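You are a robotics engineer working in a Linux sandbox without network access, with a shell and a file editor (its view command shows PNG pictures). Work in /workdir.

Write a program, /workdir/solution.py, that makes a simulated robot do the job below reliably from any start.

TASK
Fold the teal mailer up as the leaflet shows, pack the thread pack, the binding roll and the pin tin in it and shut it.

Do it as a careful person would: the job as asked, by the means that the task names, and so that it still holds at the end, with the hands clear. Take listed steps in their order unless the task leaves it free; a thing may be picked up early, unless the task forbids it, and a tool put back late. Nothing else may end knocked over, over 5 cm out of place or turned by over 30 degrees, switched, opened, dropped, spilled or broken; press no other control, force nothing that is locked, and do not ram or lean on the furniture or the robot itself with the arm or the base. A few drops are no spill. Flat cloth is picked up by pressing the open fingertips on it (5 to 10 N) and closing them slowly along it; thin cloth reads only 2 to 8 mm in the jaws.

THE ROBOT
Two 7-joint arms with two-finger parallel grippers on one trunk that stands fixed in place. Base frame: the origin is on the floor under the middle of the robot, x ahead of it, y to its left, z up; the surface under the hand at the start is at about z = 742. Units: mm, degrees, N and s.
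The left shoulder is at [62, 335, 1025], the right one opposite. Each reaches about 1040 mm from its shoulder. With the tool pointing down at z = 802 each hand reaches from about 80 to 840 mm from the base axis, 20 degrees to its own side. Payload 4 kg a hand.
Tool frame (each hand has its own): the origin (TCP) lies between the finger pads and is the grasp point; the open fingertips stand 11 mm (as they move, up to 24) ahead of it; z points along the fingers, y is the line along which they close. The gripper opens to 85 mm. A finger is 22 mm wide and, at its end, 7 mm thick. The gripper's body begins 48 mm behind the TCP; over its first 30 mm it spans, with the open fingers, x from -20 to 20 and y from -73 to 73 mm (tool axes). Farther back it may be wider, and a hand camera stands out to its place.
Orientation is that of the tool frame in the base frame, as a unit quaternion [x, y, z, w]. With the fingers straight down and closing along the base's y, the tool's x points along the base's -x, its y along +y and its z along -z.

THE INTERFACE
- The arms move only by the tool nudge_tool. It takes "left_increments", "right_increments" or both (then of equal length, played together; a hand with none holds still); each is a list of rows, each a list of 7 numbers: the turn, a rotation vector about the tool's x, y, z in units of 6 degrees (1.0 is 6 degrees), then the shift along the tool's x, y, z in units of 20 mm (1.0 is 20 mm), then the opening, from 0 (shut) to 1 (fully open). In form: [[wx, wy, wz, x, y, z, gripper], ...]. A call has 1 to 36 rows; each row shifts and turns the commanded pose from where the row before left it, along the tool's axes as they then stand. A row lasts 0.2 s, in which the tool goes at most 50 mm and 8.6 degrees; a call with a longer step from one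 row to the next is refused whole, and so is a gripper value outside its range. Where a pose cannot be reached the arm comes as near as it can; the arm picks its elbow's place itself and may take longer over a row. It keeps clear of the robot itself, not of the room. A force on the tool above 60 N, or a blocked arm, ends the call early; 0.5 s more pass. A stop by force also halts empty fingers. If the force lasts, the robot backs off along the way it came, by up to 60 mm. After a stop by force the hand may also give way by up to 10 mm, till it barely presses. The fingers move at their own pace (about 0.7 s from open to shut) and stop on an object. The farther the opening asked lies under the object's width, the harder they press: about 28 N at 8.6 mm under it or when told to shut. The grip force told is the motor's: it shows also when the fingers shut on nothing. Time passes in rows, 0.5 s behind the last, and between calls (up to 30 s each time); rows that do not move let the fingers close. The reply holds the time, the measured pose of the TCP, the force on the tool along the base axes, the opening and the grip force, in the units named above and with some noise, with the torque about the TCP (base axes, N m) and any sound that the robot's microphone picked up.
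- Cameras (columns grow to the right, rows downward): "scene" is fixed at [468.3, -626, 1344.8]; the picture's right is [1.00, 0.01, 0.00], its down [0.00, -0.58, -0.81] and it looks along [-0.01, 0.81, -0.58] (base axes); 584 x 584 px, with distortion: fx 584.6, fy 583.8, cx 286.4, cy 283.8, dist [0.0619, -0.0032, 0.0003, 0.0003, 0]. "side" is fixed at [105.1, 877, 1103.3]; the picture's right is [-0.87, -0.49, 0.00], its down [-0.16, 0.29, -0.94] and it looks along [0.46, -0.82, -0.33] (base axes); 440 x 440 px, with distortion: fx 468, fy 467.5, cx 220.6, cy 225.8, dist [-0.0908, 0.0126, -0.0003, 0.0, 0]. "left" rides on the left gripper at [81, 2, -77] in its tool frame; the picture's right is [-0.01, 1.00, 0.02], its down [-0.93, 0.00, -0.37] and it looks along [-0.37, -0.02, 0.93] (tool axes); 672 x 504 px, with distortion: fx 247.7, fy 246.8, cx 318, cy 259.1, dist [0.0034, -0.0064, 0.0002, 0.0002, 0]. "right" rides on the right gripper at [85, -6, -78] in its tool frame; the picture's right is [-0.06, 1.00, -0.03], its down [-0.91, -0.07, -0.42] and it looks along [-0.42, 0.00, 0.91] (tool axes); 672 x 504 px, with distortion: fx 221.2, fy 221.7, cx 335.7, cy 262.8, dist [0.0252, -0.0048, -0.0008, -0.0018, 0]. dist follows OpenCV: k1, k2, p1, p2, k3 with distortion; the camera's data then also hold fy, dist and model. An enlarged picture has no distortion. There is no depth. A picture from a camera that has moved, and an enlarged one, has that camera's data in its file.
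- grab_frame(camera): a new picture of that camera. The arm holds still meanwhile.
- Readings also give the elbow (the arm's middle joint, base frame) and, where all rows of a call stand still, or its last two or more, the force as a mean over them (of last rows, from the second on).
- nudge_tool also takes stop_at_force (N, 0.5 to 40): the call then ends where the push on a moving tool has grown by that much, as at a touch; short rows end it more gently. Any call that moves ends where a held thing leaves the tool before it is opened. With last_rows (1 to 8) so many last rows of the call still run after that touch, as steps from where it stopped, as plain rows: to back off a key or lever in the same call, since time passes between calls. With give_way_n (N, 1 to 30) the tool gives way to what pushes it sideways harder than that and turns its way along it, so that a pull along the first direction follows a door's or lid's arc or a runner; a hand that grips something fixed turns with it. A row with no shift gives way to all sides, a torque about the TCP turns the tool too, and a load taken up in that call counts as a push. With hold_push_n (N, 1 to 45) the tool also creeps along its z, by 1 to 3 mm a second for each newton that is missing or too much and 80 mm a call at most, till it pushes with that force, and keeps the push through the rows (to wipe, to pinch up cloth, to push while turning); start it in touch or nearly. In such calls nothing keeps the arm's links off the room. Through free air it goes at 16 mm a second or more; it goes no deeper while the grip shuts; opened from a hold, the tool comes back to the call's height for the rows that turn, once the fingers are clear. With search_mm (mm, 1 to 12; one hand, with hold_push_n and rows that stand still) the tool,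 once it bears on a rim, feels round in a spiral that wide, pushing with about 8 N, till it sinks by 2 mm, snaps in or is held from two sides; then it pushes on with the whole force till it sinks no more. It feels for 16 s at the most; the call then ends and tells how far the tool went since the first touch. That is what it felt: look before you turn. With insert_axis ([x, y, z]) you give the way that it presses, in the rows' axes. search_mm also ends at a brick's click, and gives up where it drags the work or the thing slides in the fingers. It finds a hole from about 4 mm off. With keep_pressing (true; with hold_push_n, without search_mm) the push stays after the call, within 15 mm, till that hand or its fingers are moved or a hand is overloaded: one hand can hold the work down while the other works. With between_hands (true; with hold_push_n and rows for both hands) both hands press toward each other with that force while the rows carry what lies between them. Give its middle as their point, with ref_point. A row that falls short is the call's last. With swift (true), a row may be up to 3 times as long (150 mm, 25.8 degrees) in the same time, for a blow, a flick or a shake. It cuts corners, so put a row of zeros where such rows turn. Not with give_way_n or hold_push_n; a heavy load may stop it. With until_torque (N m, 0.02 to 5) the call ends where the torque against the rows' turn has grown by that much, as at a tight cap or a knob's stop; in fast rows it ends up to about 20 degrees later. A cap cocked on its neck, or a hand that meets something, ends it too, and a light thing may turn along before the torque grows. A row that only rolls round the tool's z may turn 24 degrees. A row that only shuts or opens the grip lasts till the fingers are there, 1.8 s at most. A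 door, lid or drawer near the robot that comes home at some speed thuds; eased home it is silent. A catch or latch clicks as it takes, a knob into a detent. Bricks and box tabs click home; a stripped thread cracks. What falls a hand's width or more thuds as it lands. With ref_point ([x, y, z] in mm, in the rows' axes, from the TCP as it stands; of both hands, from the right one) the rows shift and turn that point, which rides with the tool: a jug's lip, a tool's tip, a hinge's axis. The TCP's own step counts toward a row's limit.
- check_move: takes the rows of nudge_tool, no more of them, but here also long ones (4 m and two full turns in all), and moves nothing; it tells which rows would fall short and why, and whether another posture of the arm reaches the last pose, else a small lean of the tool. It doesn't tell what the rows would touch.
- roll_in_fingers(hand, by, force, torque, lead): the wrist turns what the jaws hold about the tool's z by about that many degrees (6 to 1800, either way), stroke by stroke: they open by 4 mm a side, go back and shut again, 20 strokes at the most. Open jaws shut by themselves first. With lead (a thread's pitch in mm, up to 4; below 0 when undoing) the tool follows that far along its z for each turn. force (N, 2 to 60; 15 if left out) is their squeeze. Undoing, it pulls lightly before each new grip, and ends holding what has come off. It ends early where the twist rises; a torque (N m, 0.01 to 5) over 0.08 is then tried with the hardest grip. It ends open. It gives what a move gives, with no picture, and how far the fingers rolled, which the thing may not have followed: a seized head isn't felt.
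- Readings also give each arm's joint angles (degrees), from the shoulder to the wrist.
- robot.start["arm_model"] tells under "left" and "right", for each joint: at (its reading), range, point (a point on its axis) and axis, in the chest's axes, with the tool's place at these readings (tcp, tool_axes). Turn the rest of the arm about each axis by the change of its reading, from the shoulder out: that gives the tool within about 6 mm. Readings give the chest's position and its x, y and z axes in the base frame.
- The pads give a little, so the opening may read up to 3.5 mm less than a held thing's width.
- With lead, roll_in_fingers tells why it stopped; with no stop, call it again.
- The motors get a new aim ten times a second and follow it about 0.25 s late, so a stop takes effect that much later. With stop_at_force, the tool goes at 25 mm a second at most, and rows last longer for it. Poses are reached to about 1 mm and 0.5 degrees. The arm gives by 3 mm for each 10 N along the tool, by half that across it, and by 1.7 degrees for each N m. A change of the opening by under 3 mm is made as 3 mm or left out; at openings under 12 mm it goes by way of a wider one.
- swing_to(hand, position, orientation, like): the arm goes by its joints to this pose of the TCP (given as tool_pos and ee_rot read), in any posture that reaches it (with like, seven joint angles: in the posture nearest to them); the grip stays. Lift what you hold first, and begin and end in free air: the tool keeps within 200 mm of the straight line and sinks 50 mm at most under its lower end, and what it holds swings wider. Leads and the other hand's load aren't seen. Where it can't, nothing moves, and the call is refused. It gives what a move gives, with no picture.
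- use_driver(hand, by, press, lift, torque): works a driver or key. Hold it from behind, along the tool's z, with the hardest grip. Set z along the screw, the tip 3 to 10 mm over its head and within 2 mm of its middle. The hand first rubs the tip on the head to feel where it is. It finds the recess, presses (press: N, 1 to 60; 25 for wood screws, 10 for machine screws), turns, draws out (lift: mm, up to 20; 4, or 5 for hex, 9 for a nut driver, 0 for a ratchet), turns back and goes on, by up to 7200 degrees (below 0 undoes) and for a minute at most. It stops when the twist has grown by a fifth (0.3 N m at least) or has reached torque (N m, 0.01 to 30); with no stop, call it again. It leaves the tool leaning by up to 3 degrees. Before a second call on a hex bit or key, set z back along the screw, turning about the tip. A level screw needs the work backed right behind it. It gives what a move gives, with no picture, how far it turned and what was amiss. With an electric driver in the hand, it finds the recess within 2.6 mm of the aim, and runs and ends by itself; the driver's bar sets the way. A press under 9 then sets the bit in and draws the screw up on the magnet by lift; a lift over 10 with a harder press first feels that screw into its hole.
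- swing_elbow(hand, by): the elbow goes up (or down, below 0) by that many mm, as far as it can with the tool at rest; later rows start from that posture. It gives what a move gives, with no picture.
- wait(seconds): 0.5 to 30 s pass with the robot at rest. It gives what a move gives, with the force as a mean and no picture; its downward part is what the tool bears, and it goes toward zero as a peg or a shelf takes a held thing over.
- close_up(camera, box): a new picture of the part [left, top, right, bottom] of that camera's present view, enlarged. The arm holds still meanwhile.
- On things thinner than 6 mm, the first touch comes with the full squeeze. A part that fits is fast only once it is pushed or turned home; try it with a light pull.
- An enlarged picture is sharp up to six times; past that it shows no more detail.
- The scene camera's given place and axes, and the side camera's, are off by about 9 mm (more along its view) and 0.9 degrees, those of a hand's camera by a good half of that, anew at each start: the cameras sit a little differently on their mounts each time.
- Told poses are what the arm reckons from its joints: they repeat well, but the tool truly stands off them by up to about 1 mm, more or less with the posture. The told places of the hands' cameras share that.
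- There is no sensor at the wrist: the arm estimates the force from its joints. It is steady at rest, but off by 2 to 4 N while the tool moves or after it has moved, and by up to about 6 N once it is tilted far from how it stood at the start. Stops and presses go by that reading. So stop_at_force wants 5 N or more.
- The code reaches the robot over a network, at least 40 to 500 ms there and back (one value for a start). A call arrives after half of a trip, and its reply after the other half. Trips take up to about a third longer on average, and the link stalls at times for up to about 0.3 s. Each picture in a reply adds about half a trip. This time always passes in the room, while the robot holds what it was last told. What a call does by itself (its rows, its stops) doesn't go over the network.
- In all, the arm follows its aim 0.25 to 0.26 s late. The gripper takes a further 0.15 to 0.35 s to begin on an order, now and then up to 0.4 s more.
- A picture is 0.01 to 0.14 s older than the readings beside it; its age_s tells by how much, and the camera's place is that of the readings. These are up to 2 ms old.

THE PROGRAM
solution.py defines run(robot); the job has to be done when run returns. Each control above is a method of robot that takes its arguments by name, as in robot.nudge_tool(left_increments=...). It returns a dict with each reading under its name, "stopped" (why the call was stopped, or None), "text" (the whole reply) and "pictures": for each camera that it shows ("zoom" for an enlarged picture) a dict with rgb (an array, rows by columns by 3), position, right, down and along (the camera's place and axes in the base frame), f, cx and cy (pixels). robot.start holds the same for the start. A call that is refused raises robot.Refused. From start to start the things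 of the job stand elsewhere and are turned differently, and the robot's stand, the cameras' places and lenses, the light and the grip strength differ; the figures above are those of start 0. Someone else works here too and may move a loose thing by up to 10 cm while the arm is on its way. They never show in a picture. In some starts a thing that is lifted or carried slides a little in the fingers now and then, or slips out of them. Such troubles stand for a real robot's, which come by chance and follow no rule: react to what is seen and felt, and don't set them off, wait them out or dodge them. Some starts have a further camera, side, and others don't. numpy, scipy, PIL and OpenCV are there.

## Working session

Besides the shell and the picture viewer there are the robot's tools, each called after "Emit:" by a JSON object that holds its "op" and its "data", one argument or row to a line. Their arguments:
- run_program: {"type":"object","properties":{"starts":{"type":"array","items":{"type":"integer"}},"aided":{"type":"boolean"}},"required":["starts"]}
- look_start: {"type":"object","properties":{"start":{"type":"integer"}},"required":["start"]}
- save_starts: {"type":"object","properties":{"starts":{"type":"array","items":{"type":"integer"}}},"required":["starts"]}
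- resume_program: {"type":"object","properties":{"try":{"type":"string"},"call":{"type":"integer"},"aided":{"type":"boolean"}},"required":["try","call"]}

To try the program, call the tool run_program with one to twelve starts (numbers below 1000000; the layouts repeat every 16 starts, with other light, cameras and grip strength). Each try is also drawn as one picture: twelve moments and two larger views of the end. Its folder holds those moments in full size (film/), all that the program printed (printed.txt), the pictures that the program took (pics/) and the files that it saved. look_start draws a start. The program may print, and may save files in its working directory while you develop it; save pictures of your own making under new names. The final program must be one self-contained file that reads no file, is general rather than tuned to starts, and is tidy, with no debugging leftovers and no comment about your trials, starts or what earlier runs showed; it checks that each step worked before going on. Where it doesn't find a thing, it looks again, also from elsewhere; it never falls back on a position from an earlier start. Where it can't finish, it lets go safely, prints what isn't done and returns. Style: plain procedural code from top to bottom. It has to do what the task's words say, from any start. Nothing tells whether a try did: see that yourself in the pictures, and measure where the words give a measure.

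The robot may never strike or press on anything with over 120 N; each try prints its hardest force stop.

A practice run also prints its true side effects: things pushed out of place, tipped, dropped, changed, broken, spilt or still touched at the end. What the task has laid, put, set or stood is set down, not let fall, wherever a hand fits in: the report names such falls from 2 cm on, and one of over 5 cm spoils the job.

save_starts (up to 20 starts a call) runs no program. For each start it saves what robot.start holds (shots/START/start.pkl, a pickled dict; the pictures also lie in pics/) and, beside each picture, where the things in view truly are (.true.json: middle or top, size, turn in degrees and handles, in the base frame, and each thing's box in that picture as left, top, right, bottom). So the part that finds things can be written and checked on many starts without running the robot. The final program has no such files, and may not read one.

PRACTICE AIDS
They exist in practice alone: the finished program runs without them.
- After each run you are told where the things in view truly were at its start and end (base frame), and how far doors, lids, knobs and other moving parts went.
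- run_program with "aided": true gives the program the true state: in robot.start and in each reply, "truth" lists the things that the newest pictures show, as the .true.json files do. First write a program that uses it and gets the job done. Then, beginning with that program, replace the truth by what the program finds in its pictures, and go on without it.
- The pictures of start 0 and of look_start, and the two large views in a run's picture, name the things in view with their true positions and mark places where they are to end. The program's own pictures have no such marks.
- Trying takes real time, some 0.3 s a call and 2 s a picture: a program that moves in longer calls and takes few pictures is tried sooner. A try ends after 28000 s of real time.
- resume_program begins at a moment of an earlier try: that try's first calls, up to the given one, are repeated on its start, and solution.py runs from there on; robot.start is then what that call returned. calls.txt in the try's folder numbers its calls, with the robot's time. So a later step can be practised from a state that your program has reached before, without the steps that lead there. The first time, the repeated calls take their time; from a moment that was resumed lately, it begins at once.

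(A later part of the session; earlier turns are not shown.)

```bash
cd /workdir && cat src/c_fold.py
```

```text
# ---------------------------------------------------------------- holding the mailer

def press_down(hand, spot, turn, depth, height):
    """Pin the board to the table with both open fingertips, coming from `height` above it."""
    touch = tips_at((*spot, 2 * HALF + finger_extent(turn, Z)), turn, 85)
    along = turn.apply(Z)
    inward = -Z - 0.45 * along[2] * along * vec(1, 1, 0)  # the arm gives most along the tool
    travel(**{hand: [shifted(touch, height * Z), shifted(touch, 10 * Z)]})
    free, job.holder = push_on(hand), hand
    move(step=5, **{hand: [touch, shifted(touch, depth * inward)]})
    if push_on(hand) - free < 10:
        raise Trouble('the board is not pinned down')


def lift_off(hand, height):
    move(**{hand: [shifted(job.told[hand], about(Z, -box.yaw).apply(measured(hand)[0] - job.told[hand][0]) + up * Z)
                   for up in (0, 8, height)]})


def pinch_board(hand, waypoint, opening, what):
    """Bring the open jaws round a single panel and shut them on it."""
    job.holder = hand
    move(**{hand: [shifted(waypoint, width=opening)] + [shifted(waypoint, width=0)] * 3})
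    if not 1 < job.readings[hand + '_width'] < 7:
        raise Trouble(f'the {what} is not in the jaws')


def front_grip(hand, height=35, width=0, lean=0):
    """The waypoint with the front wall between the pads; the wall leans outward by `lean`."""
    return tips_at((-59 - height * sin(lean), SIDE[hand] * 62, HALF + height * cos(lean)),
                   attitude(hand, -lean, lean_to_reach(hand, (-110, SIDE[hand] * 62, 105)), 90), width)


def grip_front_wall(hand, lean=0):
    travel(**{hand: [front_grip(hand, 105, 60, lean)]})
    pinch_board(hand, front_grip(hand, lean=lean), 60, 'front wall')


def release_front_wall(hand, lean=0):
    set_jaws(hand, 50)
    move(**{hand: [front_grip(hand, 90, 50, lean)]})


# ---------------------------------------------------------------- front and back wall

def on_wall(angle, inset=14):
    """Where, out from its crease and up, a fingertip bears on a wall that stands at `angle`."""
    if angle < 90:
        return 59.5 * cos(angle) + HALF * sin(angle), HALF + 59.5 * sin(angle) - inset
    return (59.5 - inset) * cos(angle) + HALF * sin(angle), HALF + (59.5 - inset) * sin(angle) - HALF * cos(angle)


def front_pad(out, up, width):
    return tips_at((-59 - out, -50, up), attitude('right', -6, 0, 90), width, pad=-U)


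def pin_behind(spot, lean, depth):
    """Pin the blank with the left hand, leaning toward the lid and swung so that its arm passes by the right one."""
    turn = about(Z, max(0, bearing(box.origin - SHOULDER['left']) + 28 - box.yaw)) * attitude('left', lean, 0, 0)
    travel(left=[tips_at((*spot, 120), turn, 85)])
    set_elbow('left', ELBOW_HEIGHT['left'] - 30)
    press_down('left', spot, turn, depth, 60)
    locate()


def start_front_wall(attempt):
    """Push a pad against the edge of the flat front wall and lift it by that edge."""
    pin_behind((14, -30), 32, 18)
    down, push = 7 + attempt, 12 + attempt
    travel(right=[front_pad(67.5, 80, 51), front_pad(67.5, 12, 51)])
    move(right=[front_pad(67.5, 4, 51)] + [front_pad(out, -down, 51) for out in (66.5, 60.5, 59.5 - push / 2, 59.5 - push)])
    path = [(59.5 * cos(a) - np.interp(a, [20, 60], [push, 6]), 59.5 * sin(a) - np.interp(a, [0, 45], [0, 4]))
            for a in (0, 4, 8, 12, 16, 22, 30, 38, 46, 54, 62)]
    move(right=[front_pad(out, up, 51) for out, up in path + [(36, 47), (52, 32), (68, 20), (72, 70)]])
    lift_off('left', 90)


def fold_front_wall(attempt):
    """Fold the front wall far over, so that it springs back to nearly upright."""
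    pin_behind((120, -25), 25, 14)
    first = np.clip(box.fold['front'] - 6, 22, 60)
    angles = np.r_[np.arange(first, 155, 10), 165 + 2 * attempt]
    path = [front_pad(*on_wall(a, np.interp(a, [15, 60, 90], [13, 11, 14])), 34) for a in angles]
    travel(right=[shifted(path[0], (-10, 0, 70)), shifted(path[0], (-10, 0, 2))])
    move(right=path)
    move(right=[front_pad(*on_wall(a), 34) for a in np.linspace(160, 60, 8)] + [front_pad(32, 90, 34)])
    lift_off('left', 90)


def under_wing(angle, slews, v=92, lift=0):
    """The left jaw round the left wing, with the lid at `angle`.

    `slews` swing the hand toward the lid's end: so far with the lid flat, and so far with it folded over.
    """
    normal = vec(-sin(angle), 0, cos(angle))
    slew = np.interp(angle, [20, 120], slews)
    along = -vec(sin(62) * sin(slew), sin(62) * cos(slew), cos(62))
    point = vec(59 + 118 * cos(angle), v, 118 * sin(angle)) + (lift + np.interp(angle, [0, 30], [9, 0])) * normal
    return tips_at(point, pointing(along, np.cross(normal, along)), 54, pad=-normal)


def pin_right_flap():
    turns = [about(Z, slew) * attitude('right', 0, out, 90) for out in (35, 27) for slew in (0, 10, 20, 28)]
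    turn = easiest('right', turns, lambda t: [tips_at((0, -190, z), t, 85) for z in (0, 60)])
    travel(right=[tips_at((-20, -190, 110), turn, 85)])
    press_down('right', (0, -190), turn, 15, 60)


def raise_back_wall(attempt):
    """Tip the blank by its front wall, slip a finger under the left wing and swing the lid up by it."""
    low = easiest('left', range(0, -41, -5), lambda s: [under_wing(0, (s, s), 165, 80)])
    slews = easiest('left', [(low, s) for s in range(0, 66, 5)], lambda s: [under_wing(a, s) for a in range(0, 136, 15)])
    grip_front_wall('right', lean=8)
    locate('front', 'back')
    first, tip = max(0, box.fold['back'] - 12), max(0, 8.5 - 0.7 * box.fold['back'])
    travel(left=[under_wing(first, slews, 165, 80), under_wing(first, slews, 160, 40), under_wing(first, slews, 152)])
    tipped = [swung(job.told['right'], (0, -160, 0), U, tip * share) for share in (0.35, 0.6, 1)]
    move(right=tipped)
    move(left=[under_wing(first, slews, 125), under_wing(first, slews)])
    move(right=tipped[::-1])
    release_front_wall('right', lean=8)
    turn = about(Z, -0.6 * max(0, box.yaw)) * attitude('right', -15, lean_to_reach('right', (-95, -20, 120)), 180)
    press_down('right', (-12, -20), turn, 12, 120)
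    move(left=[under_wing(a, slews) for a in np.linspace(first + 10, 100, 10)])
    move(left=[under_wing(a, slews) for a in range(85, 24, -10)])
    lift_off('right', 100)
    pin_right_flap()
    move(left=[under_wing(a, slews) for a in range(35, 136, 10)])
    move(left=[under_wing(a, slews) for a in range(125, 50, -10)] + [under_wing(55, slews, 180)])
    lift_off('right', 100)


def behind(out, up, v=40):
    return tips_at((70 + out, v, up), attitude('left', 15, 15, 0))


def can_reach_behind():
    return at_work_place() or strain('left', [behind(110, 110, 215), behind(125, 50, 130)]) == 0


def fold_back_wall(attempt):
    """Fold the back wall far over from behind, so that it springs back to nearly upright."""
    pin_right_flap()
    locate()
    approach = [behind(110, 110, 215), behind(125, 50, 130), behind(125, 46)]
    path = [behind(out, 46) for out in (70, 45, 25)]
    path += [behind(*on_wall(a, 13.5)) for a in np.linspace(80, 166 + 2 * attempt, 9)]
    travel(left=approach)
    move(left=path)
    move(left=(approach + path)[::-1])
    lift_off('right', 100)


def slide_mailer(attempt):
    """Slide the mailer by its front wall to the work place."""
    grip_front_wall('right', lean=8)
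    locate('front')
    x, y, yaw = job.work_place
    goal = swung(job.told['right'], (0, 0, 0), Z, yaw - box.yaw)
    move(step=15, right=[shifted(goal, to_box(vec(x, y, box.origin[2])))])
    box.origin[:2], box.yaw = (x, y), yaw
    release_front_wall('right', lean=8)


def choose_work_place(yaw=11):
    """A place where both arms reach all round the mailer and its right flap keeps off the tray.

    It lies within the depth of the flat blank, and so clear of the table's edge and of the leaflet.
    """
    depths = to_base([(u, side * v, 0) for u, v in ((-115, 130), (-55, 220), (282, 72)) for side in (1, -1)])[:, 0]
    flap_end = about(Z, yaw).apply([(u, -224, 0) for u in range(-60, 61, 30)])[:, :2]
    things = np.array([thing.middle[:2] for thing in job.things.values()])

    def cost(place):
        room = np.linalg.norm((place + flap_end)[:, None] - things, axis=2).min()
        outside = max(0, depths.min() + 65 - place[0], place[0] + 215 - depths.max())
        return np.linalg.norm(place - vec(430, 220)) + 5 * max(0, 125 - room) + 10 * outside

    return (*min((vec(x, y) for x in range(400, 461, 5) for y in range(200, 281, 5)), key=cost), yaw)


def at_work_place():
    return np.linalg.norm(box.origin[:2] - job.work_place[:2]) < 25 and abs(box.yaw - job.work_place[2]) < 6


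# ---------------------------------------------------------------- ears and side walls

def on_ear(hand, end, angle):
    """The shut fingertips behind an ear that stands at `angle`; `end` is 1 at the back, -1 at the front."""
    side = SIDE[hand]
    turn = attitude(hand, -5 * end, 48, 180)
    wall = about(end * V, 90 - box.fold['back' if end > 0 else 'front'])
    along, normal = wall.apply([(-end * sin(angle), side * cos(angle), 0), (-end * cos(angle), -side * sin(angle), 0)])
    u, v, z = vec(end * 59, side * 94.6, 0) + wall.apply(17 * Z) + 44 * along - (HALF + finger_extent(turn, normal)) * normal
    return tips_at((u, v, max(z, 15)), turn)


def ear_is_in(name):
    return box.fold[name] > 80


def fold_ears(hand, attempt):
    """Fold the two ears of one side far in, while the other hand holds the front wall."""
    side = SIDE[hand]
    grip_front_wall(OTHER[hand])
    locate('front')
    for end, name in ((1, hand + ' back ear'), (-1, hand + ' front ear')):
        if ear_is_in(name):
            continue
        peak = 169 + 2 * attempt
        turn = attitude(hand, -5 * end, 48, 180)
        travel(**{hand: [tips_at((end * 120, side * 195, 100), turn), tips_at((end * 120, side * 165, 30), turn)]})
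        move(**{hand: [on_ear(hand, end, a) for a in np.r_[-42, np.linspace(-15, peak, 14)]]})
        move(**{hand: [on_ear(hand, end, a) for a in np.linspace(peak, 70, 7)]
                + [tips_at((end * 5, side * 160, 60), turn), tips_at((0, side * 190, 100), turn)]})
    release_front_wall(OTHER[hand])


def inner_pad(hand, v, z, out, width=0):
    """The pad that is nearer to the mailer's middle at (v, z) on the hand's own side."""
    return tips_at((-3, SIDE[hand] * v, z), attitude(hand, 0, out, 180), width, pad=-SIDE[hand] * V)


def outer_pad(hand, v, z, out, width):
    return tips_at((-3, SIDE[hand] * v, z), attitude(hand, 0, out, 180), width, pad=SIDE[hand] * V)


def raise_side_flap(hand):
    """Bring the outer wall upright and the inner wall over the ears. The other hand holds the front wall."""
    side, holder = SIDE[hand], OTHER[hand]
    angle = box.fold[hand + ' outer']
    if box.fold[hand + ' top'] + box.fold[hand + ' inner'] > 45:
        path = [outer_pad(hand, 98 + 50 * cos(a) + HALF, 50 * sin(a), min(55, 122 - a), 30)
                for a in np.linspace(max(angle, 40) - 15, 90, 6)]
        travel(**{hand: [shifted(path[0], (0, side * 50, 70)), shifted(path[0], (0, side * 30, 15))]})
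        move(**{hand: path + [outer_pad(hand, 100, 52, 0, 37)]})
        return
    if angle < 25:
        travel(**{hand: [inner_pad(hand, 240, 90, 48), inner_pad(hand, 235, 31, 48)]})
        tipped = [swung(job.told[holder], (0, -side * 100, 0), U, side * a) for a in (0, 4, 8, 11.5)]
        move(**{holder: tipped})
        move(**{hand: [inner_pad(hand, 220, 31, 48), inner_pad(hand, 203, 31, 48)]})
        move(**{holder: tipped[::-1]})
    else:
        travel(**{hand: [inner_pad(hand, 240, 90, 48), inner_pad(hand, 230, 40, 48)]})
    path = [inner_pad(hand, 98 + (110 - a / 9) * cos(a) + 8 * sin(a), (110 - a / 9) * sin(a),
                      np.interp(a, [50, 90], [48, 12])) for a in range(20, 91, 10)]
    path += [inner_pad(hand, *pose) for pose in ((95, 97, 8, 10), (82, 89, 4, 25), (72, 78, 0, 44), (66, 68, 0, 54))]
    move(**{hand: path})


def ear_grip(hand, lean, width=0):
    """The waypoint with the back ear between the pads; the back wall leans outward by `lean`."""
    return swung(tips_at((19, SIDE[hand] * 94.6, 14), attitude(hand, -11, 0, 178), width), (59, 0, HALF), V, lean)


def square_back_wall(hand):
    """Change grip from the front wall to the back ear, and draw the back wall upright by it."""
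    lean = 90 - box.fold['back']
    release_front_wall(hand)
    travel(**{hand: [shifted(ear_grip(hand, lean, 28), (-10, 0, 50))]})
    pinch_board(hand, ear_grip(hand, lean), 28, 'back ear')
    move(**{hand: [ear_grip(hand, a) for a in np.linspace(lean, 1, 6)]})


def roll_inner_wall(hand):
    """Wipe the inner wall down with one finger and draw its lower edge to the outer wall."""
    free = push_on(hand)
    move(**{hand: [inner_pad(hand, 66, z, 0, width) for z, width in ((53, 54), (50, 48), (45, 43), (35, 43))]})
    if push_on(hand) - free > 18:
        raise Trouble('the inner wall does not roll in')
    move(**{hand: [inner_pad(hand, 66, 25, 0, 38), inner_pad(hand, 67, 16, 0, 34)]})
    move(**{hand: [inner_pad(hand, 100 - width, z, out, width) for width, z, out in
                   ((30, 13, 0), (27, 12, 0), (24, 12, 1), (21, 12, 2), (18, 12, 4), (15, 12.5, 4), (10.5, 14, 2))]})


def astride(hand, width, inward=0, z=16):
    """The jaws round the double side wall, with the hand leaning `inward` about the middle of its pads."""
    return tips_at((-3, SIDE[hand] * (94.6 + 18 * sin(inward)), z - inward / 5), attitude(hand, 0, -inward, 180), width)


def seat_tabs(hand, attempt):
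    """Pinch the double wall and lean the shut jaws inward, so that the inner pad drags the tabs into their slots."""
    holder = OTHER[hand]

    def before_front(push, z=48):
        return tips_at((-59 - HALF + push, SIDE[holder] * 55, z), attitude(holder, 0, 30, 90), 40, pad=-U)

    move(**{hand: [astride(hand, 0)] * 3})
    if not 6 < job.readings[hand + '_width'] < 13:
        raise Trouble('the inner wall does not close up')
    set_jaws(holder, 30)
    lift_off(holder, 70)
    travel(**{holder: [before_front(-20, 90)]})
    move(**{hand: [astride(hand, 0, inward) for inward in np.linspace(0, 18 + 2 * attempt, 6)]})
    for push in (-20, -6, -4, -2, 0, 2, 4, 6, 8):  # a front wall that leans out props the wall's top with its ear
        if not job.clicks:
            move(**{holder: [before_front(push)]})
    move(**{holder: [shifted(job.told[holder], -12 * U), before_front(-20, 90)]})


def fold_side(hand, attempt):
    """Fold one side wall up, roll it over the ears and click its tabs home."""
    holder, job.clicks = OTHER[hand], 0
    grip_front_wall(holder)
    locate('front')
    if side_is_rolled(hand):
        travel(**{hand: [astride(hand, 36, z=90), astride(hand, 36)]})
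    else:
        raise_side_flap(hand)
        if not side_is_rolled(holder):
            square_back_wall(holder)
        roll_inner_wall(hand)
    seat_tabs(hand, attempt)
    job.latched[hand] = job.clicks > 0 or attempt > 1
    if not job.clicks:
        move(**{hand: [astride(hand, 0)]})
        grip_front_wall(holder, lean=2)
        raise Trouble('the tabs did not click')
    set_jaws(hand, 36)
    travel(**{hand: [astride(hand, 36), astride(hand, 36, z=90)]})


def side_is_rolled(hand):
    return box.fold[hand + ' outer'] > 82 and box.fold[hand + ' top'] + box.fold[hand + ' inner'] > 160
```

```bash
cd /workdir && cat src/d_pack.py src/e_lid.py src/f_main.py
```

```text
# ---------------------------------------------------------------- packing

def over_table(x, y, height, spin=170):
    return vec(x, y, box.origin[2] + height), attitude('right', 0, 0, spin), 85


def beside_box(spin, width, height=95):
    """The waypoint by which the right hand passes the open lid."""
    return tips_at((-15, -245, height), attitude('right', 0, 0, spin), width)


def search_table(names):
    """Look over the table, from one place after another, till all these things are seen."""
    missing = set(names)
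    for x, y in ((470, -170), (400, -300), (580, -150), (400, -40)):
        travel(right=[over_table(x, y, 250, 160)])
        view = take_view('right')
        missing -= {name for name in missing if find_thing(name, [view])}
        if not missing:
            return
    raise Trouble('not to be seen: ' + ', '.join(sorted(missing)))


def look_into_box():
    """Note which things lie in the box, and where."""
    views = []
    for v in (30, -30):
        travel(right=[tips_at((0, v, 115), attitude('right', -6, 0, 180), 85)])
        views.append(take_view('right'))
    job.packed = {name for name in THINGS if find_thing(name, views, near=to_base(15 * Z), radius=95)}


def grasp(name, width, above=0):
    """The waypoint with a thing between the pads across its width, and the hand's spin there."""
    thing = job.things[name]
    away = bearing(thing.middle - SHOULDER['right'])
    facing = away + (100 if name == 'binding roll' else 15 + (thing.yaw - away - 15) % 180)
    point = to_box(thing.middle) + thing.size[2] / 2 * Z
    point[2] -= np.clip(point[2] - 14, 9, 14)
    upright = about(Z, facing - box.yaw) * attitude('right', THINGS[name].lean, 0, 0)
    turns = [about(about(Z, away - box.yaw).apply(V), -lean) * upright for lean in range(0, 25, 3)]
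    turn = easiest('right', turns, lambda t: [tips_at(point + 60 * Z, t)])
    return tips_at(point + above * Z, turn, width), facing - box.yaw, point[2]


def holds_thing():
    return job.readings['right_finger_force'] > 5 and job.readings['right_width'] > 12


def pick_up(name, attempt):
    """Measure a thing from close by, look once more that it is still there, and take it."""
    for _ in range(TRIES):
        seen = job.things[name].middle
        hover = grasp(name, 85, 75)[0]
        aside = hover[0] + hover[1].apply((-35, 0, -25)), hover[1] * about(Z, 0), 85
        views = []
        for waypoint in (aside, hover):
            travel(right=[waypoint])
            views.append(take_view('right'))
        if not find_thing(name, views, near=seen, radius=160):
            raise Trouble(f'the {name} is no longer where it was')
        width = job.things[name].size[1]
        opening = min(85, width + 11 + 3 * attempt)
        travel(right=[grasp(name, opening, 35)[0]])
        if still_there(name, take_view('right')):
            break
    if feel_toward('right', grasp(name, opening)[0], 9) > 5:
        raise Trouble(f'a finger met something beside the {name}')
    for squeeze in (5, 8.5, 12):
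        move(right=[grasp(name, width - squeeze)[0]] * 3)
        if job.readings['right_finger_force'] > 12:
            job.carrying = True
            return
    raise Trouble(f'the {name} is not in the jaws')


def berth(name):
    """Where a thing goes: the pack along the left wall, the tin along the right wall, the roll between them."""
    side = THINGS[name].side
    if side:
        return vec(4, side * (74 - job.things[name].size[1] / 2))
    edges = [to_box(job.things[other].middle)[1] - THINGS[other].side * job.things[other].size[1] / 2
             for other in THINGS if other != name]
    return vec(-8, np.mean(edges))


def is_packed(name):
    if name not in job.packed:
        return False
    thing = job.things[name]
    corners = to_box(thing_corners(name, thing))
    return (abs(to_box(thing.middle)[1] - berth(name)[1]) < job.leeway and corners[:, 2].max() < 56
            and corners[:, 0].min() > -45 - job.leeway)


def pack(name, attempt):
    """Carry a thing from where it lies to its place in the box and set it down."""
    job.leeway = 6 + 8 * attempt
    if name in job.packed:
        travel(right=[beside_box(180, 85)])
    else:
        search_table([name])
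    pick_up(name, attempt)
    side, width = THINGS[name].side, job.told['right'][2]
    _, first_spin, height = grasp(name, width)
    spin = 180 if side else 90
    turn = attitude('right', -THINGS[name].lean, 10 * side, spin)  # tilted so that the knuckles clear the wall
    height += abs(side) * job.things[name].size[1] / 2 * sin(10) - 1.5
    way = [shifted(job.told['right'], 20 * Z), grasp(name, width, 70)[0]]
    if name not in job.packed:
        way += [beside_box((first_spin + spin) / 2, width), beside_box(spin, width)]
    travel(right=way + [tips_at((*berth(name), height + 75), turn, width)])
    job.carrying = holds_thing()
    if job.carrying:
        feel_toward('right', tips_at((*berth(name), height), turn, width), 8)
        set_jaws('right', job.readings['right_width'] + 7)
        job.carrying = False
        tcp, turn, width = job.told['right']
        move(right=[(tcp - turn.apply(up * Z), turn, width) for up in (15, 80)])
    look_into_box()
    travel(right=[beside_box(180, 85, 130)])


# ---------------------------------------------------------------- wings, tuck flap and lid

def on_lid(lid, along, v, lift=0):
    """The point of the lid that lies `along` from its hinge and `lift` off its outer face."""
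    hinge = vec(59 + 59 * cos(box.fold['back']), v, HALF + 59 * sin(box.fold['back']))
    return hinge + along * vec(-sin(lid), 0, cos(lid)) + lift * vec(cos(lid), 0, sin(lid))


def on_tuck(lid, tuck, depth, v, lift=0):
    """The point of the tuck flap that lies `depth` from its crease and `lift` off its outer face."""
    return on_lid(lid, 114.5, v) + about(-V, lid + tuck).apply((lift, 0, depth))


def tuck_grip(hand, lid, tuck, width=0, off=0):
    """The waypoint with a corner of the tuck flap between the pads, or drawn back from it by `off`."""
    rise, depth = (55, 22) if hand == 'left' else (14, 38)
    along, outward = vec(-sin(lid + tuck), 0, cos(lid + tuck)), SIDE[hand] * V
    back = cos(rise) * outward + sin(rise) * along
    return tips_at(on_tuck(lid, tuck, depth, SIDE[hand] * 55) + off * back, pointing(-back, along), width)


def lid_angles():
    """How far the lid leans forward from upright, and how far the tuck flap is folded."""
    return box.fold['lid'] + box.fold['back'] - 90, box.fold['tuck']


def grip_tuck(hand):
    lid, tuck = lid_angles()
    travel(**{hand: [tuck_grip(hand, lid, tuck, 50, 110), tuck_grip(hand, lid, tuck, 50, 60)]})
    pinch_board(hand, tuck_grip(hand, lid, tuck), 50, 'tuck flap')


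def release_tuck(hand):
    set_jaws(hand, 34)
    tcp, turn, width = job.told[hand]
    clear = tcp - turn.apply(55 * Z), turn, width
    move(**{hand: [clear, shifted(clear, (0, SIDE[hand] * 15, 20))]})


def wing_is_in(hand):
    return box.fold[hand + ' wing'] > 87


def fold_wing(hand, attempt):
    """Sweep a wing round with one finger and pinch it against the lid, while the other hand holds the tuck flap."""
    def jaw(out, forward, width=32, along=60):
        lid = lid_angles()[0]
        return tips_at(on_lid(lid, along, SIDE[hand] * (94 + out), -forward),
                       about(-V, lid) * attitude(hand, 0, 50, 90), width, pad=-U)

    grip_tuck(OTHER[hand])
    locate('lid', 'tuck')
    job.pinch -= np.clip(0.6 * (90 - box.fold[hand + ' wing']), 1, 4) if box.fold[hand + ' wing'] > 70 else 0
    travel(**{hand: [jaw(85, -25, along=100), jaw(85, -25)]})
    move(**{hand: [jaw(*at) for at in ((36, -25), (36, -10), (35, 3), (28, 15), (16, 23), (0, 27), (-20, 27), (-32, 27))]})
    move(**{hand: [jaw(-36, 20, 24)] + [jaw(-36, job.pinch - HALF, job.pinch)] * 3})
    set_jaws(hand, 32)
    move(**{hand: [jaw(-30, 27), jaw(30, 27), jaw(70, 27, along=80)]})
    release_tuck(OTHER[hand])


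def backing(z, off=0):
    """The open left fingers against the outside of the back wall."""
    return tips_at((67.5 + HALF + off, 10, z), about(U, -20) * attitude('left', 30, 0, 0), 85)


def way_behind():
    return [tips_at((130, 190, 150), attitude('left', 15, 25, 45), 85), backing(120, 50), backing(36, 12)]


def back_the_box():
    travel(left=way_behind())
    move(left=[backing(36)])
    job.holder = 'left'
    locate()


def fold_tuck(attempt):
    """Roll the tuck flap over and bend the lid part of the way down. The flap keeps enough spring to hold the lid shut."""
    back_the_box()
    set_elbow('right', ELBOW_HEIGHT['right'] + 90)  # it sinks as the flap is rolled
    grip_tuck('right')
    poses = [(0, tuck) for tuck in np.linspace(box.fold['tuck'], 98 + 3 * attempt, 11)]
    poses += [(5, 85), (15, 72), (25, 62), (35, 52), (45, 45), (55, 38), (45, 42), (35, 46), (25, 50)]
    move(right=[tuck_grip('right', *pose) for pose in poses])
    release_tuck('right')
    move(left=way_behind()[::-1])


def spanning(front, lid):
    """The waypoint with the lowest corner of the front finger at a point, and the rear finger on the lid."""
    span = on_lid(lid, 64, front[1], HALF + 0.5) - front
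    turn = about(V, min(26, -bearing(span[::2]))) * attitude('right', 0, 30, 90)
    return tips_at(front + turn.apply(11 * U), turn, min(85, np.linalg.norm(span)), pad=-U)


def shut_lid(attempt):
    """Steer the tuck flap in behind the front wall with one finger while the other finger brings the lid down."""
    if box.fold['lid'] > 38:
        fold_tuck(attempt)
        clear_hands()
        locate('lid', 'tuck')
    back_the_box()
    lid, tuck = lid_angles()
    # The lid sinks as far as the push on the flap takes it anyway, so that the fingertip does not slip.
    poses = [(min(56, lid + 1.8 * (a - tuck)), a, 42) for a in tuck + np.linspace(0, 1, 10) ** 1.5 * (109 - tuck)]
    path = [spanning(on_tuck(a, b, depth, -20, HALF), a) for a, b, depth in poses + [(62, 111, 40), (68, 109, 38)]]
    travel(right=[shifted(path[0], (0, -150, 40)), shifted(path[0], (5, 0, 25))])
    move(step=12, right=path)
    move(step=6, right=[spanning(vec(-63, -20, 65), a) for a in (70, 73, 77, 81, 85, 88)])
    lift_off('right', 110)
    move(left=way_behind()[::-1])


def press_lid(attempt):
    """Press on the lid's front edge with the shut fingertips till it bears on the walls."""
    turn = attitude('right', 0, 16, 90)
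    travel(right=[tips_at((-42, 0, z), turn) for z in (120, 100, 85)])
    free = push_on('right')
    for z in (64, 61, 58):
        move(step=5, right=[tips_at((-42, 0, z), turn)])
        if push_on('right') - free > 7:
            break
    lift_off('right', 50)
    job.lid_pressed = True


# ---------------------------------------------------------------- the job

def survey():
    """Find the flat blank, trim the hands' cameras on it, and find the things to pack."""
    box.origin, box.yaw, box.fold = vec(430, 190, 742), 0, dict.fromkeys(CREASES, 0.0)
    take_posture()
    find_blank()
    views = []
    for pose in ((160, 150, 10, 0), (160, 150, 10, 85), (160, 150, 10, 165), (230, 130, 55, 90)):
        travel(**{hand: [lookout(hand, *pose)] for hand in HANDS})
        views += [take_view(hand) for hand in HANDS]
    calibrate(views)
    search_table(THINGS)
    job.work_place = choose_work_place()
    clear_hands()
    locate()


def steps():
    """The steps in the leaflet's order: name, action, the creases it moves, and the test that it is done."""
    def stands(name, angle):
        return lambda: box.fold[name] > angle

    yield 'lift the front wall', start_front_wall, ['front'], stands('front', 17)
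    yield 'fold the front wall', fold_front_wall, ['front'], stands('front', 66)
    yield 'lift the back wall', raise_back_wall, ['back'], stands('back', 48)
    yield 'bring the mailer within reach', slide_mailer, ['front'], can_reach_behind
    yield 'fold the back wall', fold_back_wall, ['back'], stands('back', 66)
    yield 'bring the mailer to the work place', slide_mailer, ['front'], at_work_place
    for hand in HANDS:
        ears = [hand + ' back ear', hand + ' front ear']
        yield f'fold the {hand} ears', partial(fold_ears, hand), ears, lambda: all(map(ear_is_in, ears))
    for hand in HANDS[::-1]:
        yield (f'fold the {hand} side', partial(fold_side, hand), ['front', 'back', hand + ' side'],
               lambda: side_is_rolled(hand) and job.latched[hand])
    for name in THINGS:
        yield f'pack the {name}', partial(pack, name), [], partial(is_packed, name)
    for hand in HANDS[::-1]:
        yield f'fold the {hand} wing', partial(fold_wing, hand), [hand + ' wing'], partial(wing_is_in, hand)
    yield 'fold the tuck flap', fold_tuck, ['lid', 'tuck'], stands('tuck', 36)
    yield 'shut the lid', shut_lid, ['lid', 'tuck'], stands('lid', 66)
    yield 'press the lid home', press_lid, ['lid'], lambda: job.lid_pressed and box.fold['lid'] > 86


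def carry_out(action, moved, is_done):
    for attempt in range(TRIES):
        if is_done():
            return
        try:
            action(attempt)
            clear_hands()
        except Trouble as trouble:
            print('Trying again:', trouble)
            let_go()
            take_posture()
        locate(*moved)
    if not is_done():
        raise Trouble(f'it did not hold after {TRIES} tries')


def run(robot):
    job.robot, job.readings, job.clicks = robot, dict(robot.start), 0
    job.told = {hand: (None, None, 85) for hand in HANDS}
    job.told = {hand: measured(hand) for hand in HANDS}
    job.trim = {hand: np.zeros(6) for hand in HANDS}
    job.latched = dict.fromkeys(HANDS, False)
    job.things, job.packed, job.carrying = {}, set(), False
    job.holder, job.pinch, job.lid_pressed = 'left', 15.5, False
    to_do = [name for name, *_ in steps()]
    try:
        survey()
        for name, *step in steps():
            carry_out(*step)
            to_do.remove(name)
    except (Trouble, robot.Refused) as trouble:
        with suppress(robot.Refused):
            let_go()
        print(f'Stopped: {trouble}. Not done: {", ".join(to_do)}.')
    else:
        print('The mailer is folded, packed and shut.')
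```

```bash
cd /workdir && cat dev_truth.py mk lg
```

```text
# ---- dev: logging, recording, truth instead of vision
import builtins,pickle,sys,traceback
np.set_printoptions(precision=1,suppress=True,linewidth=200)
LONG={'front':'front wall','back':'back wall','lid':'lid','tuck':'tuck flap'}
for _h in HANDS:LONG.update({_h+' front ear':_h+' front ear',_h+' back ear':_h+' back ear',_h+' outer':_h+' outer wall',_h+' top':_h+' wall top',_h+' inner':_h+' inner wall',_h+' wing':_h+' lid wing'})
SHORT={k:(k[0].upper() if k in('front','back') else k if ' ' not in k else ''.join(w[0] for w in k.split())) for k in LONG}
D=SimpleNamespace(T={},age={},shown={},stage='',n=0,rec=False,verbose=True,hands=HANDS,views=[],watch=0,calls=0)
LOCAL=lambda:type(job.robot).__name__=='Sim'
def log(*a):
    if not D.verbose:return
    if LOCAL():return builtins.print(*a)
    with open('log.txt','a') as f: builtins.print(*a,file=f)
def print(*a):
    log('>>',*a)
    if not LOCAL():builtins.print(*a)
_note=note
def note(r):
    D.calls+=1
    for h in HANDS:
        q=r.get(h+'_joint angles')
        if q is not None and not LOCAL():
            with open('joints.txt','a') as f:builtins.print(D.calls,D.stage.replace(' ','_') or '-',h,*q,file=f)
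            if max(abs(q[0]),abs(q[2]),abs(q[4]),abs(q[6]))>172 or abs(q[1])>105 or not 8<q[3]<142 or abs(q[5])>114:log('   LIMIT',h,np.round(q))
    for t in r.get('truth',[]):D.T[t['name']]=t;D.age[t['name']]=0
    for t in r.get('truth',[]):
        if t['name'].endswith(' ear') and 'axis' in t and 'teal mailer' in D.T:
            a=about(Z,-D.T['teal mailer']['yaw']-90).apply(t['axis']);k='front' if 'front' in t['name'] else 'back';n=f'teal mailer {k} wall'
            if abs(a[2])>0.2 and D.age.get(n,1):
                a*=np.sign(a[2]);D.T[n]={'now':np.degrees(np.arctan2(a[2],a[0]*(1 if k=='back' else -1)))};D.age[n]=0.5
    extra=[l for l in r['text'].split('\n') if l and not l.startswith(('clock','left_','right_','chest','stops so far','left joints','right joints','picture','Picture'))]
    if extra and not r.get('pictures'): log('   !',[e.replace('hand out of reach, approached as far as the arm can','OOR')[:130] for e in extra])
    return _note(r)
def true_state():
    t=D.T['teal mailer'];a=[(bearing(q['axis'])-t['yaw']+45)%90-45 for n,q in D.T.items() if 'axis' in q and D.age[n]==0 and abs(q['axis'][2])<0.02 and 'wall' in n]
    return vec(*t['centre'][:2],t['foot_top_z'][0]),t['yaw']+90+(np.mean(a) if a else 0),{k:D.T.get('teal mailer '+n,{}).get('now',0) for k,n in LONG.items()}
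def rep(tag=''):
    now={}
    if 'teal mailer' in D.T:o,yaw,f=true_state();now={SHORT[k]:v for k,v in f.items()};now.update(x=o[0],y=o[1],yaw=yaw,tilt=D.T['teal mailer'].get('tilt',0))
    ch={k:v for k,v in now.items() if abs(v-D.shown.get(k,0))>1.9};D.shown.update(ch);i=lambda v:','.join(f'{x:.0f}' for x in v+0.01);R=job.readings
    s=[f"{h[0]}[{i(to_box(measured(h)[0]+measured(h)[1].apply(Z*tips_ahead(R[h+'_width']))))}] f[{i(about(Z,-box.yaw).apply(R[h+'_contact_force']))}] w{R[h+'_width']:.0f}" for h in D.hands if ch or np.linalg.norm(R[h+'_contact_force'])>8]
    if s:log(tag,f"t{R['clock']:.0f}",*s[:1 if len(s)==1 else 0],'|',*[f'{k}={v:.0f}' for k,v in ch.items()])
_move=move
def move(step=35,**paths):
    for k in D.age:D.age[k]+=1
    f=sys._getframe(1);D.hands=list(paths)
    try:_move(step=step,**paths)
    finally:
        if f.f_code.co_name!='travel' and D.watch and not LOCAL():note(job.robot.wait(seconds=0.5))
        rep(f.f_code.co_name[:12])
_carry_out=carry_out
def carry_out(action,moved,is_done):
    def act(attempt):
        D.stage=getattr(action,'func',action).__name__+''.join(' '+a for a in getattr(action,'args',()))
        log('==',D.stage,attempt,'call',D.calls)
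        if hasattr(job.robot,'stage'):job.robot.stage=D.stage
        action(attempt)
    _carry_out(act,moved,is_done)
def raw_view(hand):
    if LOCAL() or not D.rec:return None
    p=dict(note(job.robot.grab_frame(camera=hand))['pictures'][hand]);p['png']=cv2.imencode('.png',p.pop('rgb'))[1]
    return dict(hand=hand,pic=p,st={k:v for k,v in job.readings.items() if k not in('pictures','truth','arm_model')})
def record(fn,args,views):
    if LOCAL():return
    note(job.robot.wait(seconds=0.5))
    if D.rec:D.n+=1;pickle.dump(dict(fn=fn,args=args,stage=D.stage,views=views,T=D.T,age=D.age,state=true_state(),prior=(box.origin,box.yaw,box.fold)),open(f'rec{D.n:02d}.pkl','wb'))
def true_locate(*moved,fn='locate',views=None):
    record(fn,moved,views or [raw_view(h) for h in HANDS]);box.origin,box.yaw,box.fold=true_state();rep(fn)
def true_thing(name,views,near=None,radius=1e9):
    if views is not D.views:record('thing',(name,near,radius),views);D.views=views
    t=D.T.get(name)
    if not t or near is not None and np.linalg.norm((t['centre']-near)[:2])>radius:return False
    job.things[name]=SimpleNamespace(middle=vec(*t['centre']),yaw=t['yaw'],size=vec(*t['size']));log('thing',name,to_box(vec(*t['centre'])),round(t['yaw']-box.yaw)%180,t['size'],t.get('tilt'),'age',D.age[name]);return True
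def true_still(name,view):
    record('still',(name,),[view]);return np.linalg.norm(D.T[name]['centre']-job.things[name].middle)<4
def use_truth():
    globals().update(locate=true_locate,take_view=raw_view,find_blank=partial(true_locate,fn='find_blank'),calibrate=lambda v:true_locate(fn='calibrate',views=v),find_thing=true_thing,still_there=true_still)
def dev_init(robot):
    job.robot=robot;job.readings={};job.clicks=0;job.latched={h:False for h in HANDS};job.pinch=15.5;job.holder='left';job.lid_pressed=False;job.packed=set();job.things={};job.carrying=False;job.trim={h:np.zeros(6) for h in HANDS}
    v=D.verbose;D.verbose=0;note(robot.start);note(robot.wait(seconds=0.5));D.verbose=v
    job.told={h:(0,0,round(job.readings[h+'_width'])) for h in HANDS};job.told={h:measured(h) for h in HANDS}
    if LOCAL():job.told={h:(v[0],v[1],v[2]*85) for h,v in robot.cmd.items()}
    box.origin,box.yaw,box.fold=true_state();job.work_place=(*box.origin[:2],box.yaw)
def do(first,last=None):
    S=[n for n,*_ in steps()];a=[i for i,n in enumerate(S) if first in n][0];b=[i for i,n in enumerate(S) if (last or first) in n][0]
    for i,(n,*s) in enumerate(steps()):
        if a<=i<=b:carry_out(*s)
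_run=run
#!/bin/bash
# mk ['dev code' [extra files]]: builds solution.py; without argument the final program
cat src/*.py > solution.py
if [ -n "$1" ]; then c="$1"; shift; cat dev_truth.py "$@" >> solution.py; printf 'def run(robot):\n    job.robot=robot\n    try:\n        %s\n    except Exception:log(traceback.format_exc())\n' "$c" >> solution.py; fi
python3 -m py_compile solution.py
#!/bin/bash
for d in /workdir/runs/$1; do echo "# $(basename $d)"; find $d -name log.txt | xargs cat | cut -c1-${W:-200} | grep -E "${2:-.}"; done
```

```bash
cd /workdir && W=220 ./lg '036_start74*' | head -60; W=220 ./lg '036_start81*' | head -50
```

```text
# 036_start74
travel t10 | x=413 y=226 yaw=-9
thing binding roll [ 228.1 -446.3   18. ] 42 [52.0, 52.0, 29.0] 0 age 0
thing thread pack [ 210.4 -380.3   18. ] 35 [83.0, 41.0, 28.0] 0 age 0
thing pin tin [ 202.3 -255.    15. ] 10 [61.0, 39.0, 22.0] 0 age 0
== start_front_wall 0 call 32
press_down t52 l[13,-30,8] f[2,3,38] w86 |
locate t54 l[13,-30,8] f[2,3,37] w86 |
start_front_ t58 r[-96,-50,-1] f[-20,-6,9] w54 |
   LIMIT left [ -75.  106. -127.   92.   53.  107.   57.]
== start_front_wall 1 call 49
press_down t83 l[14,-30,8] f[-1,5,36] w86 |
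locate t85 l[14,-30,8] f[-1,5,36] w86 |
start_front_ t90 r[-95,-50,-2] f[-20,-5,9] w55 |
   LIMIT left [ -75.  106. -127.   93.   54.  107.   57.]
== start_front_wall 2 call 67
press_down t114 l[14,-30,8] f[-2,3,38] w86 |
locate t115 l[14,-30,8] f[-2,3,38] w86 |
start_front_ t120 r[-96,-49,-2] f[-21,-6,12] w55 |
   LIMIT left [ -75.  107. -128.   93.   54.  107.   57.]
== start_front_wall 3 call 84
press_down t145 l[13,-30,8] f[-2,4,35] w86 |
locate t147 l[13,-30,8] f[-2,4,35] w86 |
start_front_ t151 r[-95,-50,-2] f[-20,-8,15] w56 |
   LIMIT left [ -75.  106. -127.   93.   53.  107.   57.]
>> Stopped: it did not hold after 4 tries. Not done: lift the front wall, fold the front wall, lift the back wall, bring the mailer within reach, fold the back wall, bring the mailer to the work place, fold the left ears
# 036_start81
travel t10 | x=460 y=225 yaw=12
thing pin tin [ 116.2 -336.    13. ] 20 [67.0, 43.0, 19.0] 0 age 0
thing binding roll [  99.9 -485.8   18. ] 92 [52.0, 52.0, 29.0] 0 age 0
thing thread pack [ 100.1 -424.6   18. ] 173 [84.0, 41.0, 29.0] 0 age 0
== start_front_wall 0 call 32
press_down t60 l[14,-29,8] f[-1,8,38] w86 |
locate t62 l[14,-29,8] f[-1,8,38] w86 |
start_front_ t67 r[-92,-49,-2] f[-13,-2,6] w55 |
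   ! ['stopped in row 4 (right hand): the held thing left the tool; the commanded pose is now the measured one']
start_front_ t72 r[-106,-50,73] f[1,1,-2] w51 | x=463
== start_front_wall 1 call 50
press_down t93 l[13,-30,8] f[-2,5,38] w86 |
locate t95 l[13,-30,8] f[-2,5,38] w86 |
start_front_ t100 r[-91,-49,-3] f[-14,-3,7] w56 |
   ! ['stopped in row 4 (right hand): the held thing left the tool; the commanded pose is now the measured one']
start_front_ t106 r[-107,-50,73] f[-0,0,-1] w51 | x=466
== start_front_wall 2 call 67
press_down t127 l[13,-30,8] f[-1,5,39] w86 |
locate t129 l[13,-30,8] f[-1,5,38] w86 |
start_front_ t134 r[-91,-49,-4] f[-19,-5,9] w57 |
   ! ['stopped in row 4 (right hand): the held thing left the tool; the commanded pose is now the measured one']
start_front_ t139 r[-107,-50,73] f[1,1,-0] w50 | x=469
== start_front_wall 3 call 84
press_down t160 l[14,-30,8] f[1,4,38] w86 |
locate t162 l[14,-30,8] f[1,4,38] w86 |
start_front_ t167 r[-91,-49,-4] f[-18,-3,9] w57 |
   ! ['stopped in row 4 (right hand): the held thing left the tool; the commanded pose is now the measured one']
start_front_ t173 r[-107,-49,74] f[1,2,-1] w50 | x=473
>> Stopped: it did not hold after 4 tries. Not done: lift the front wall, fold the front wall, lift the back wall, bring the mailer within reach, fold the back wall, bring the mailer to the work place, fold the left ears
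```

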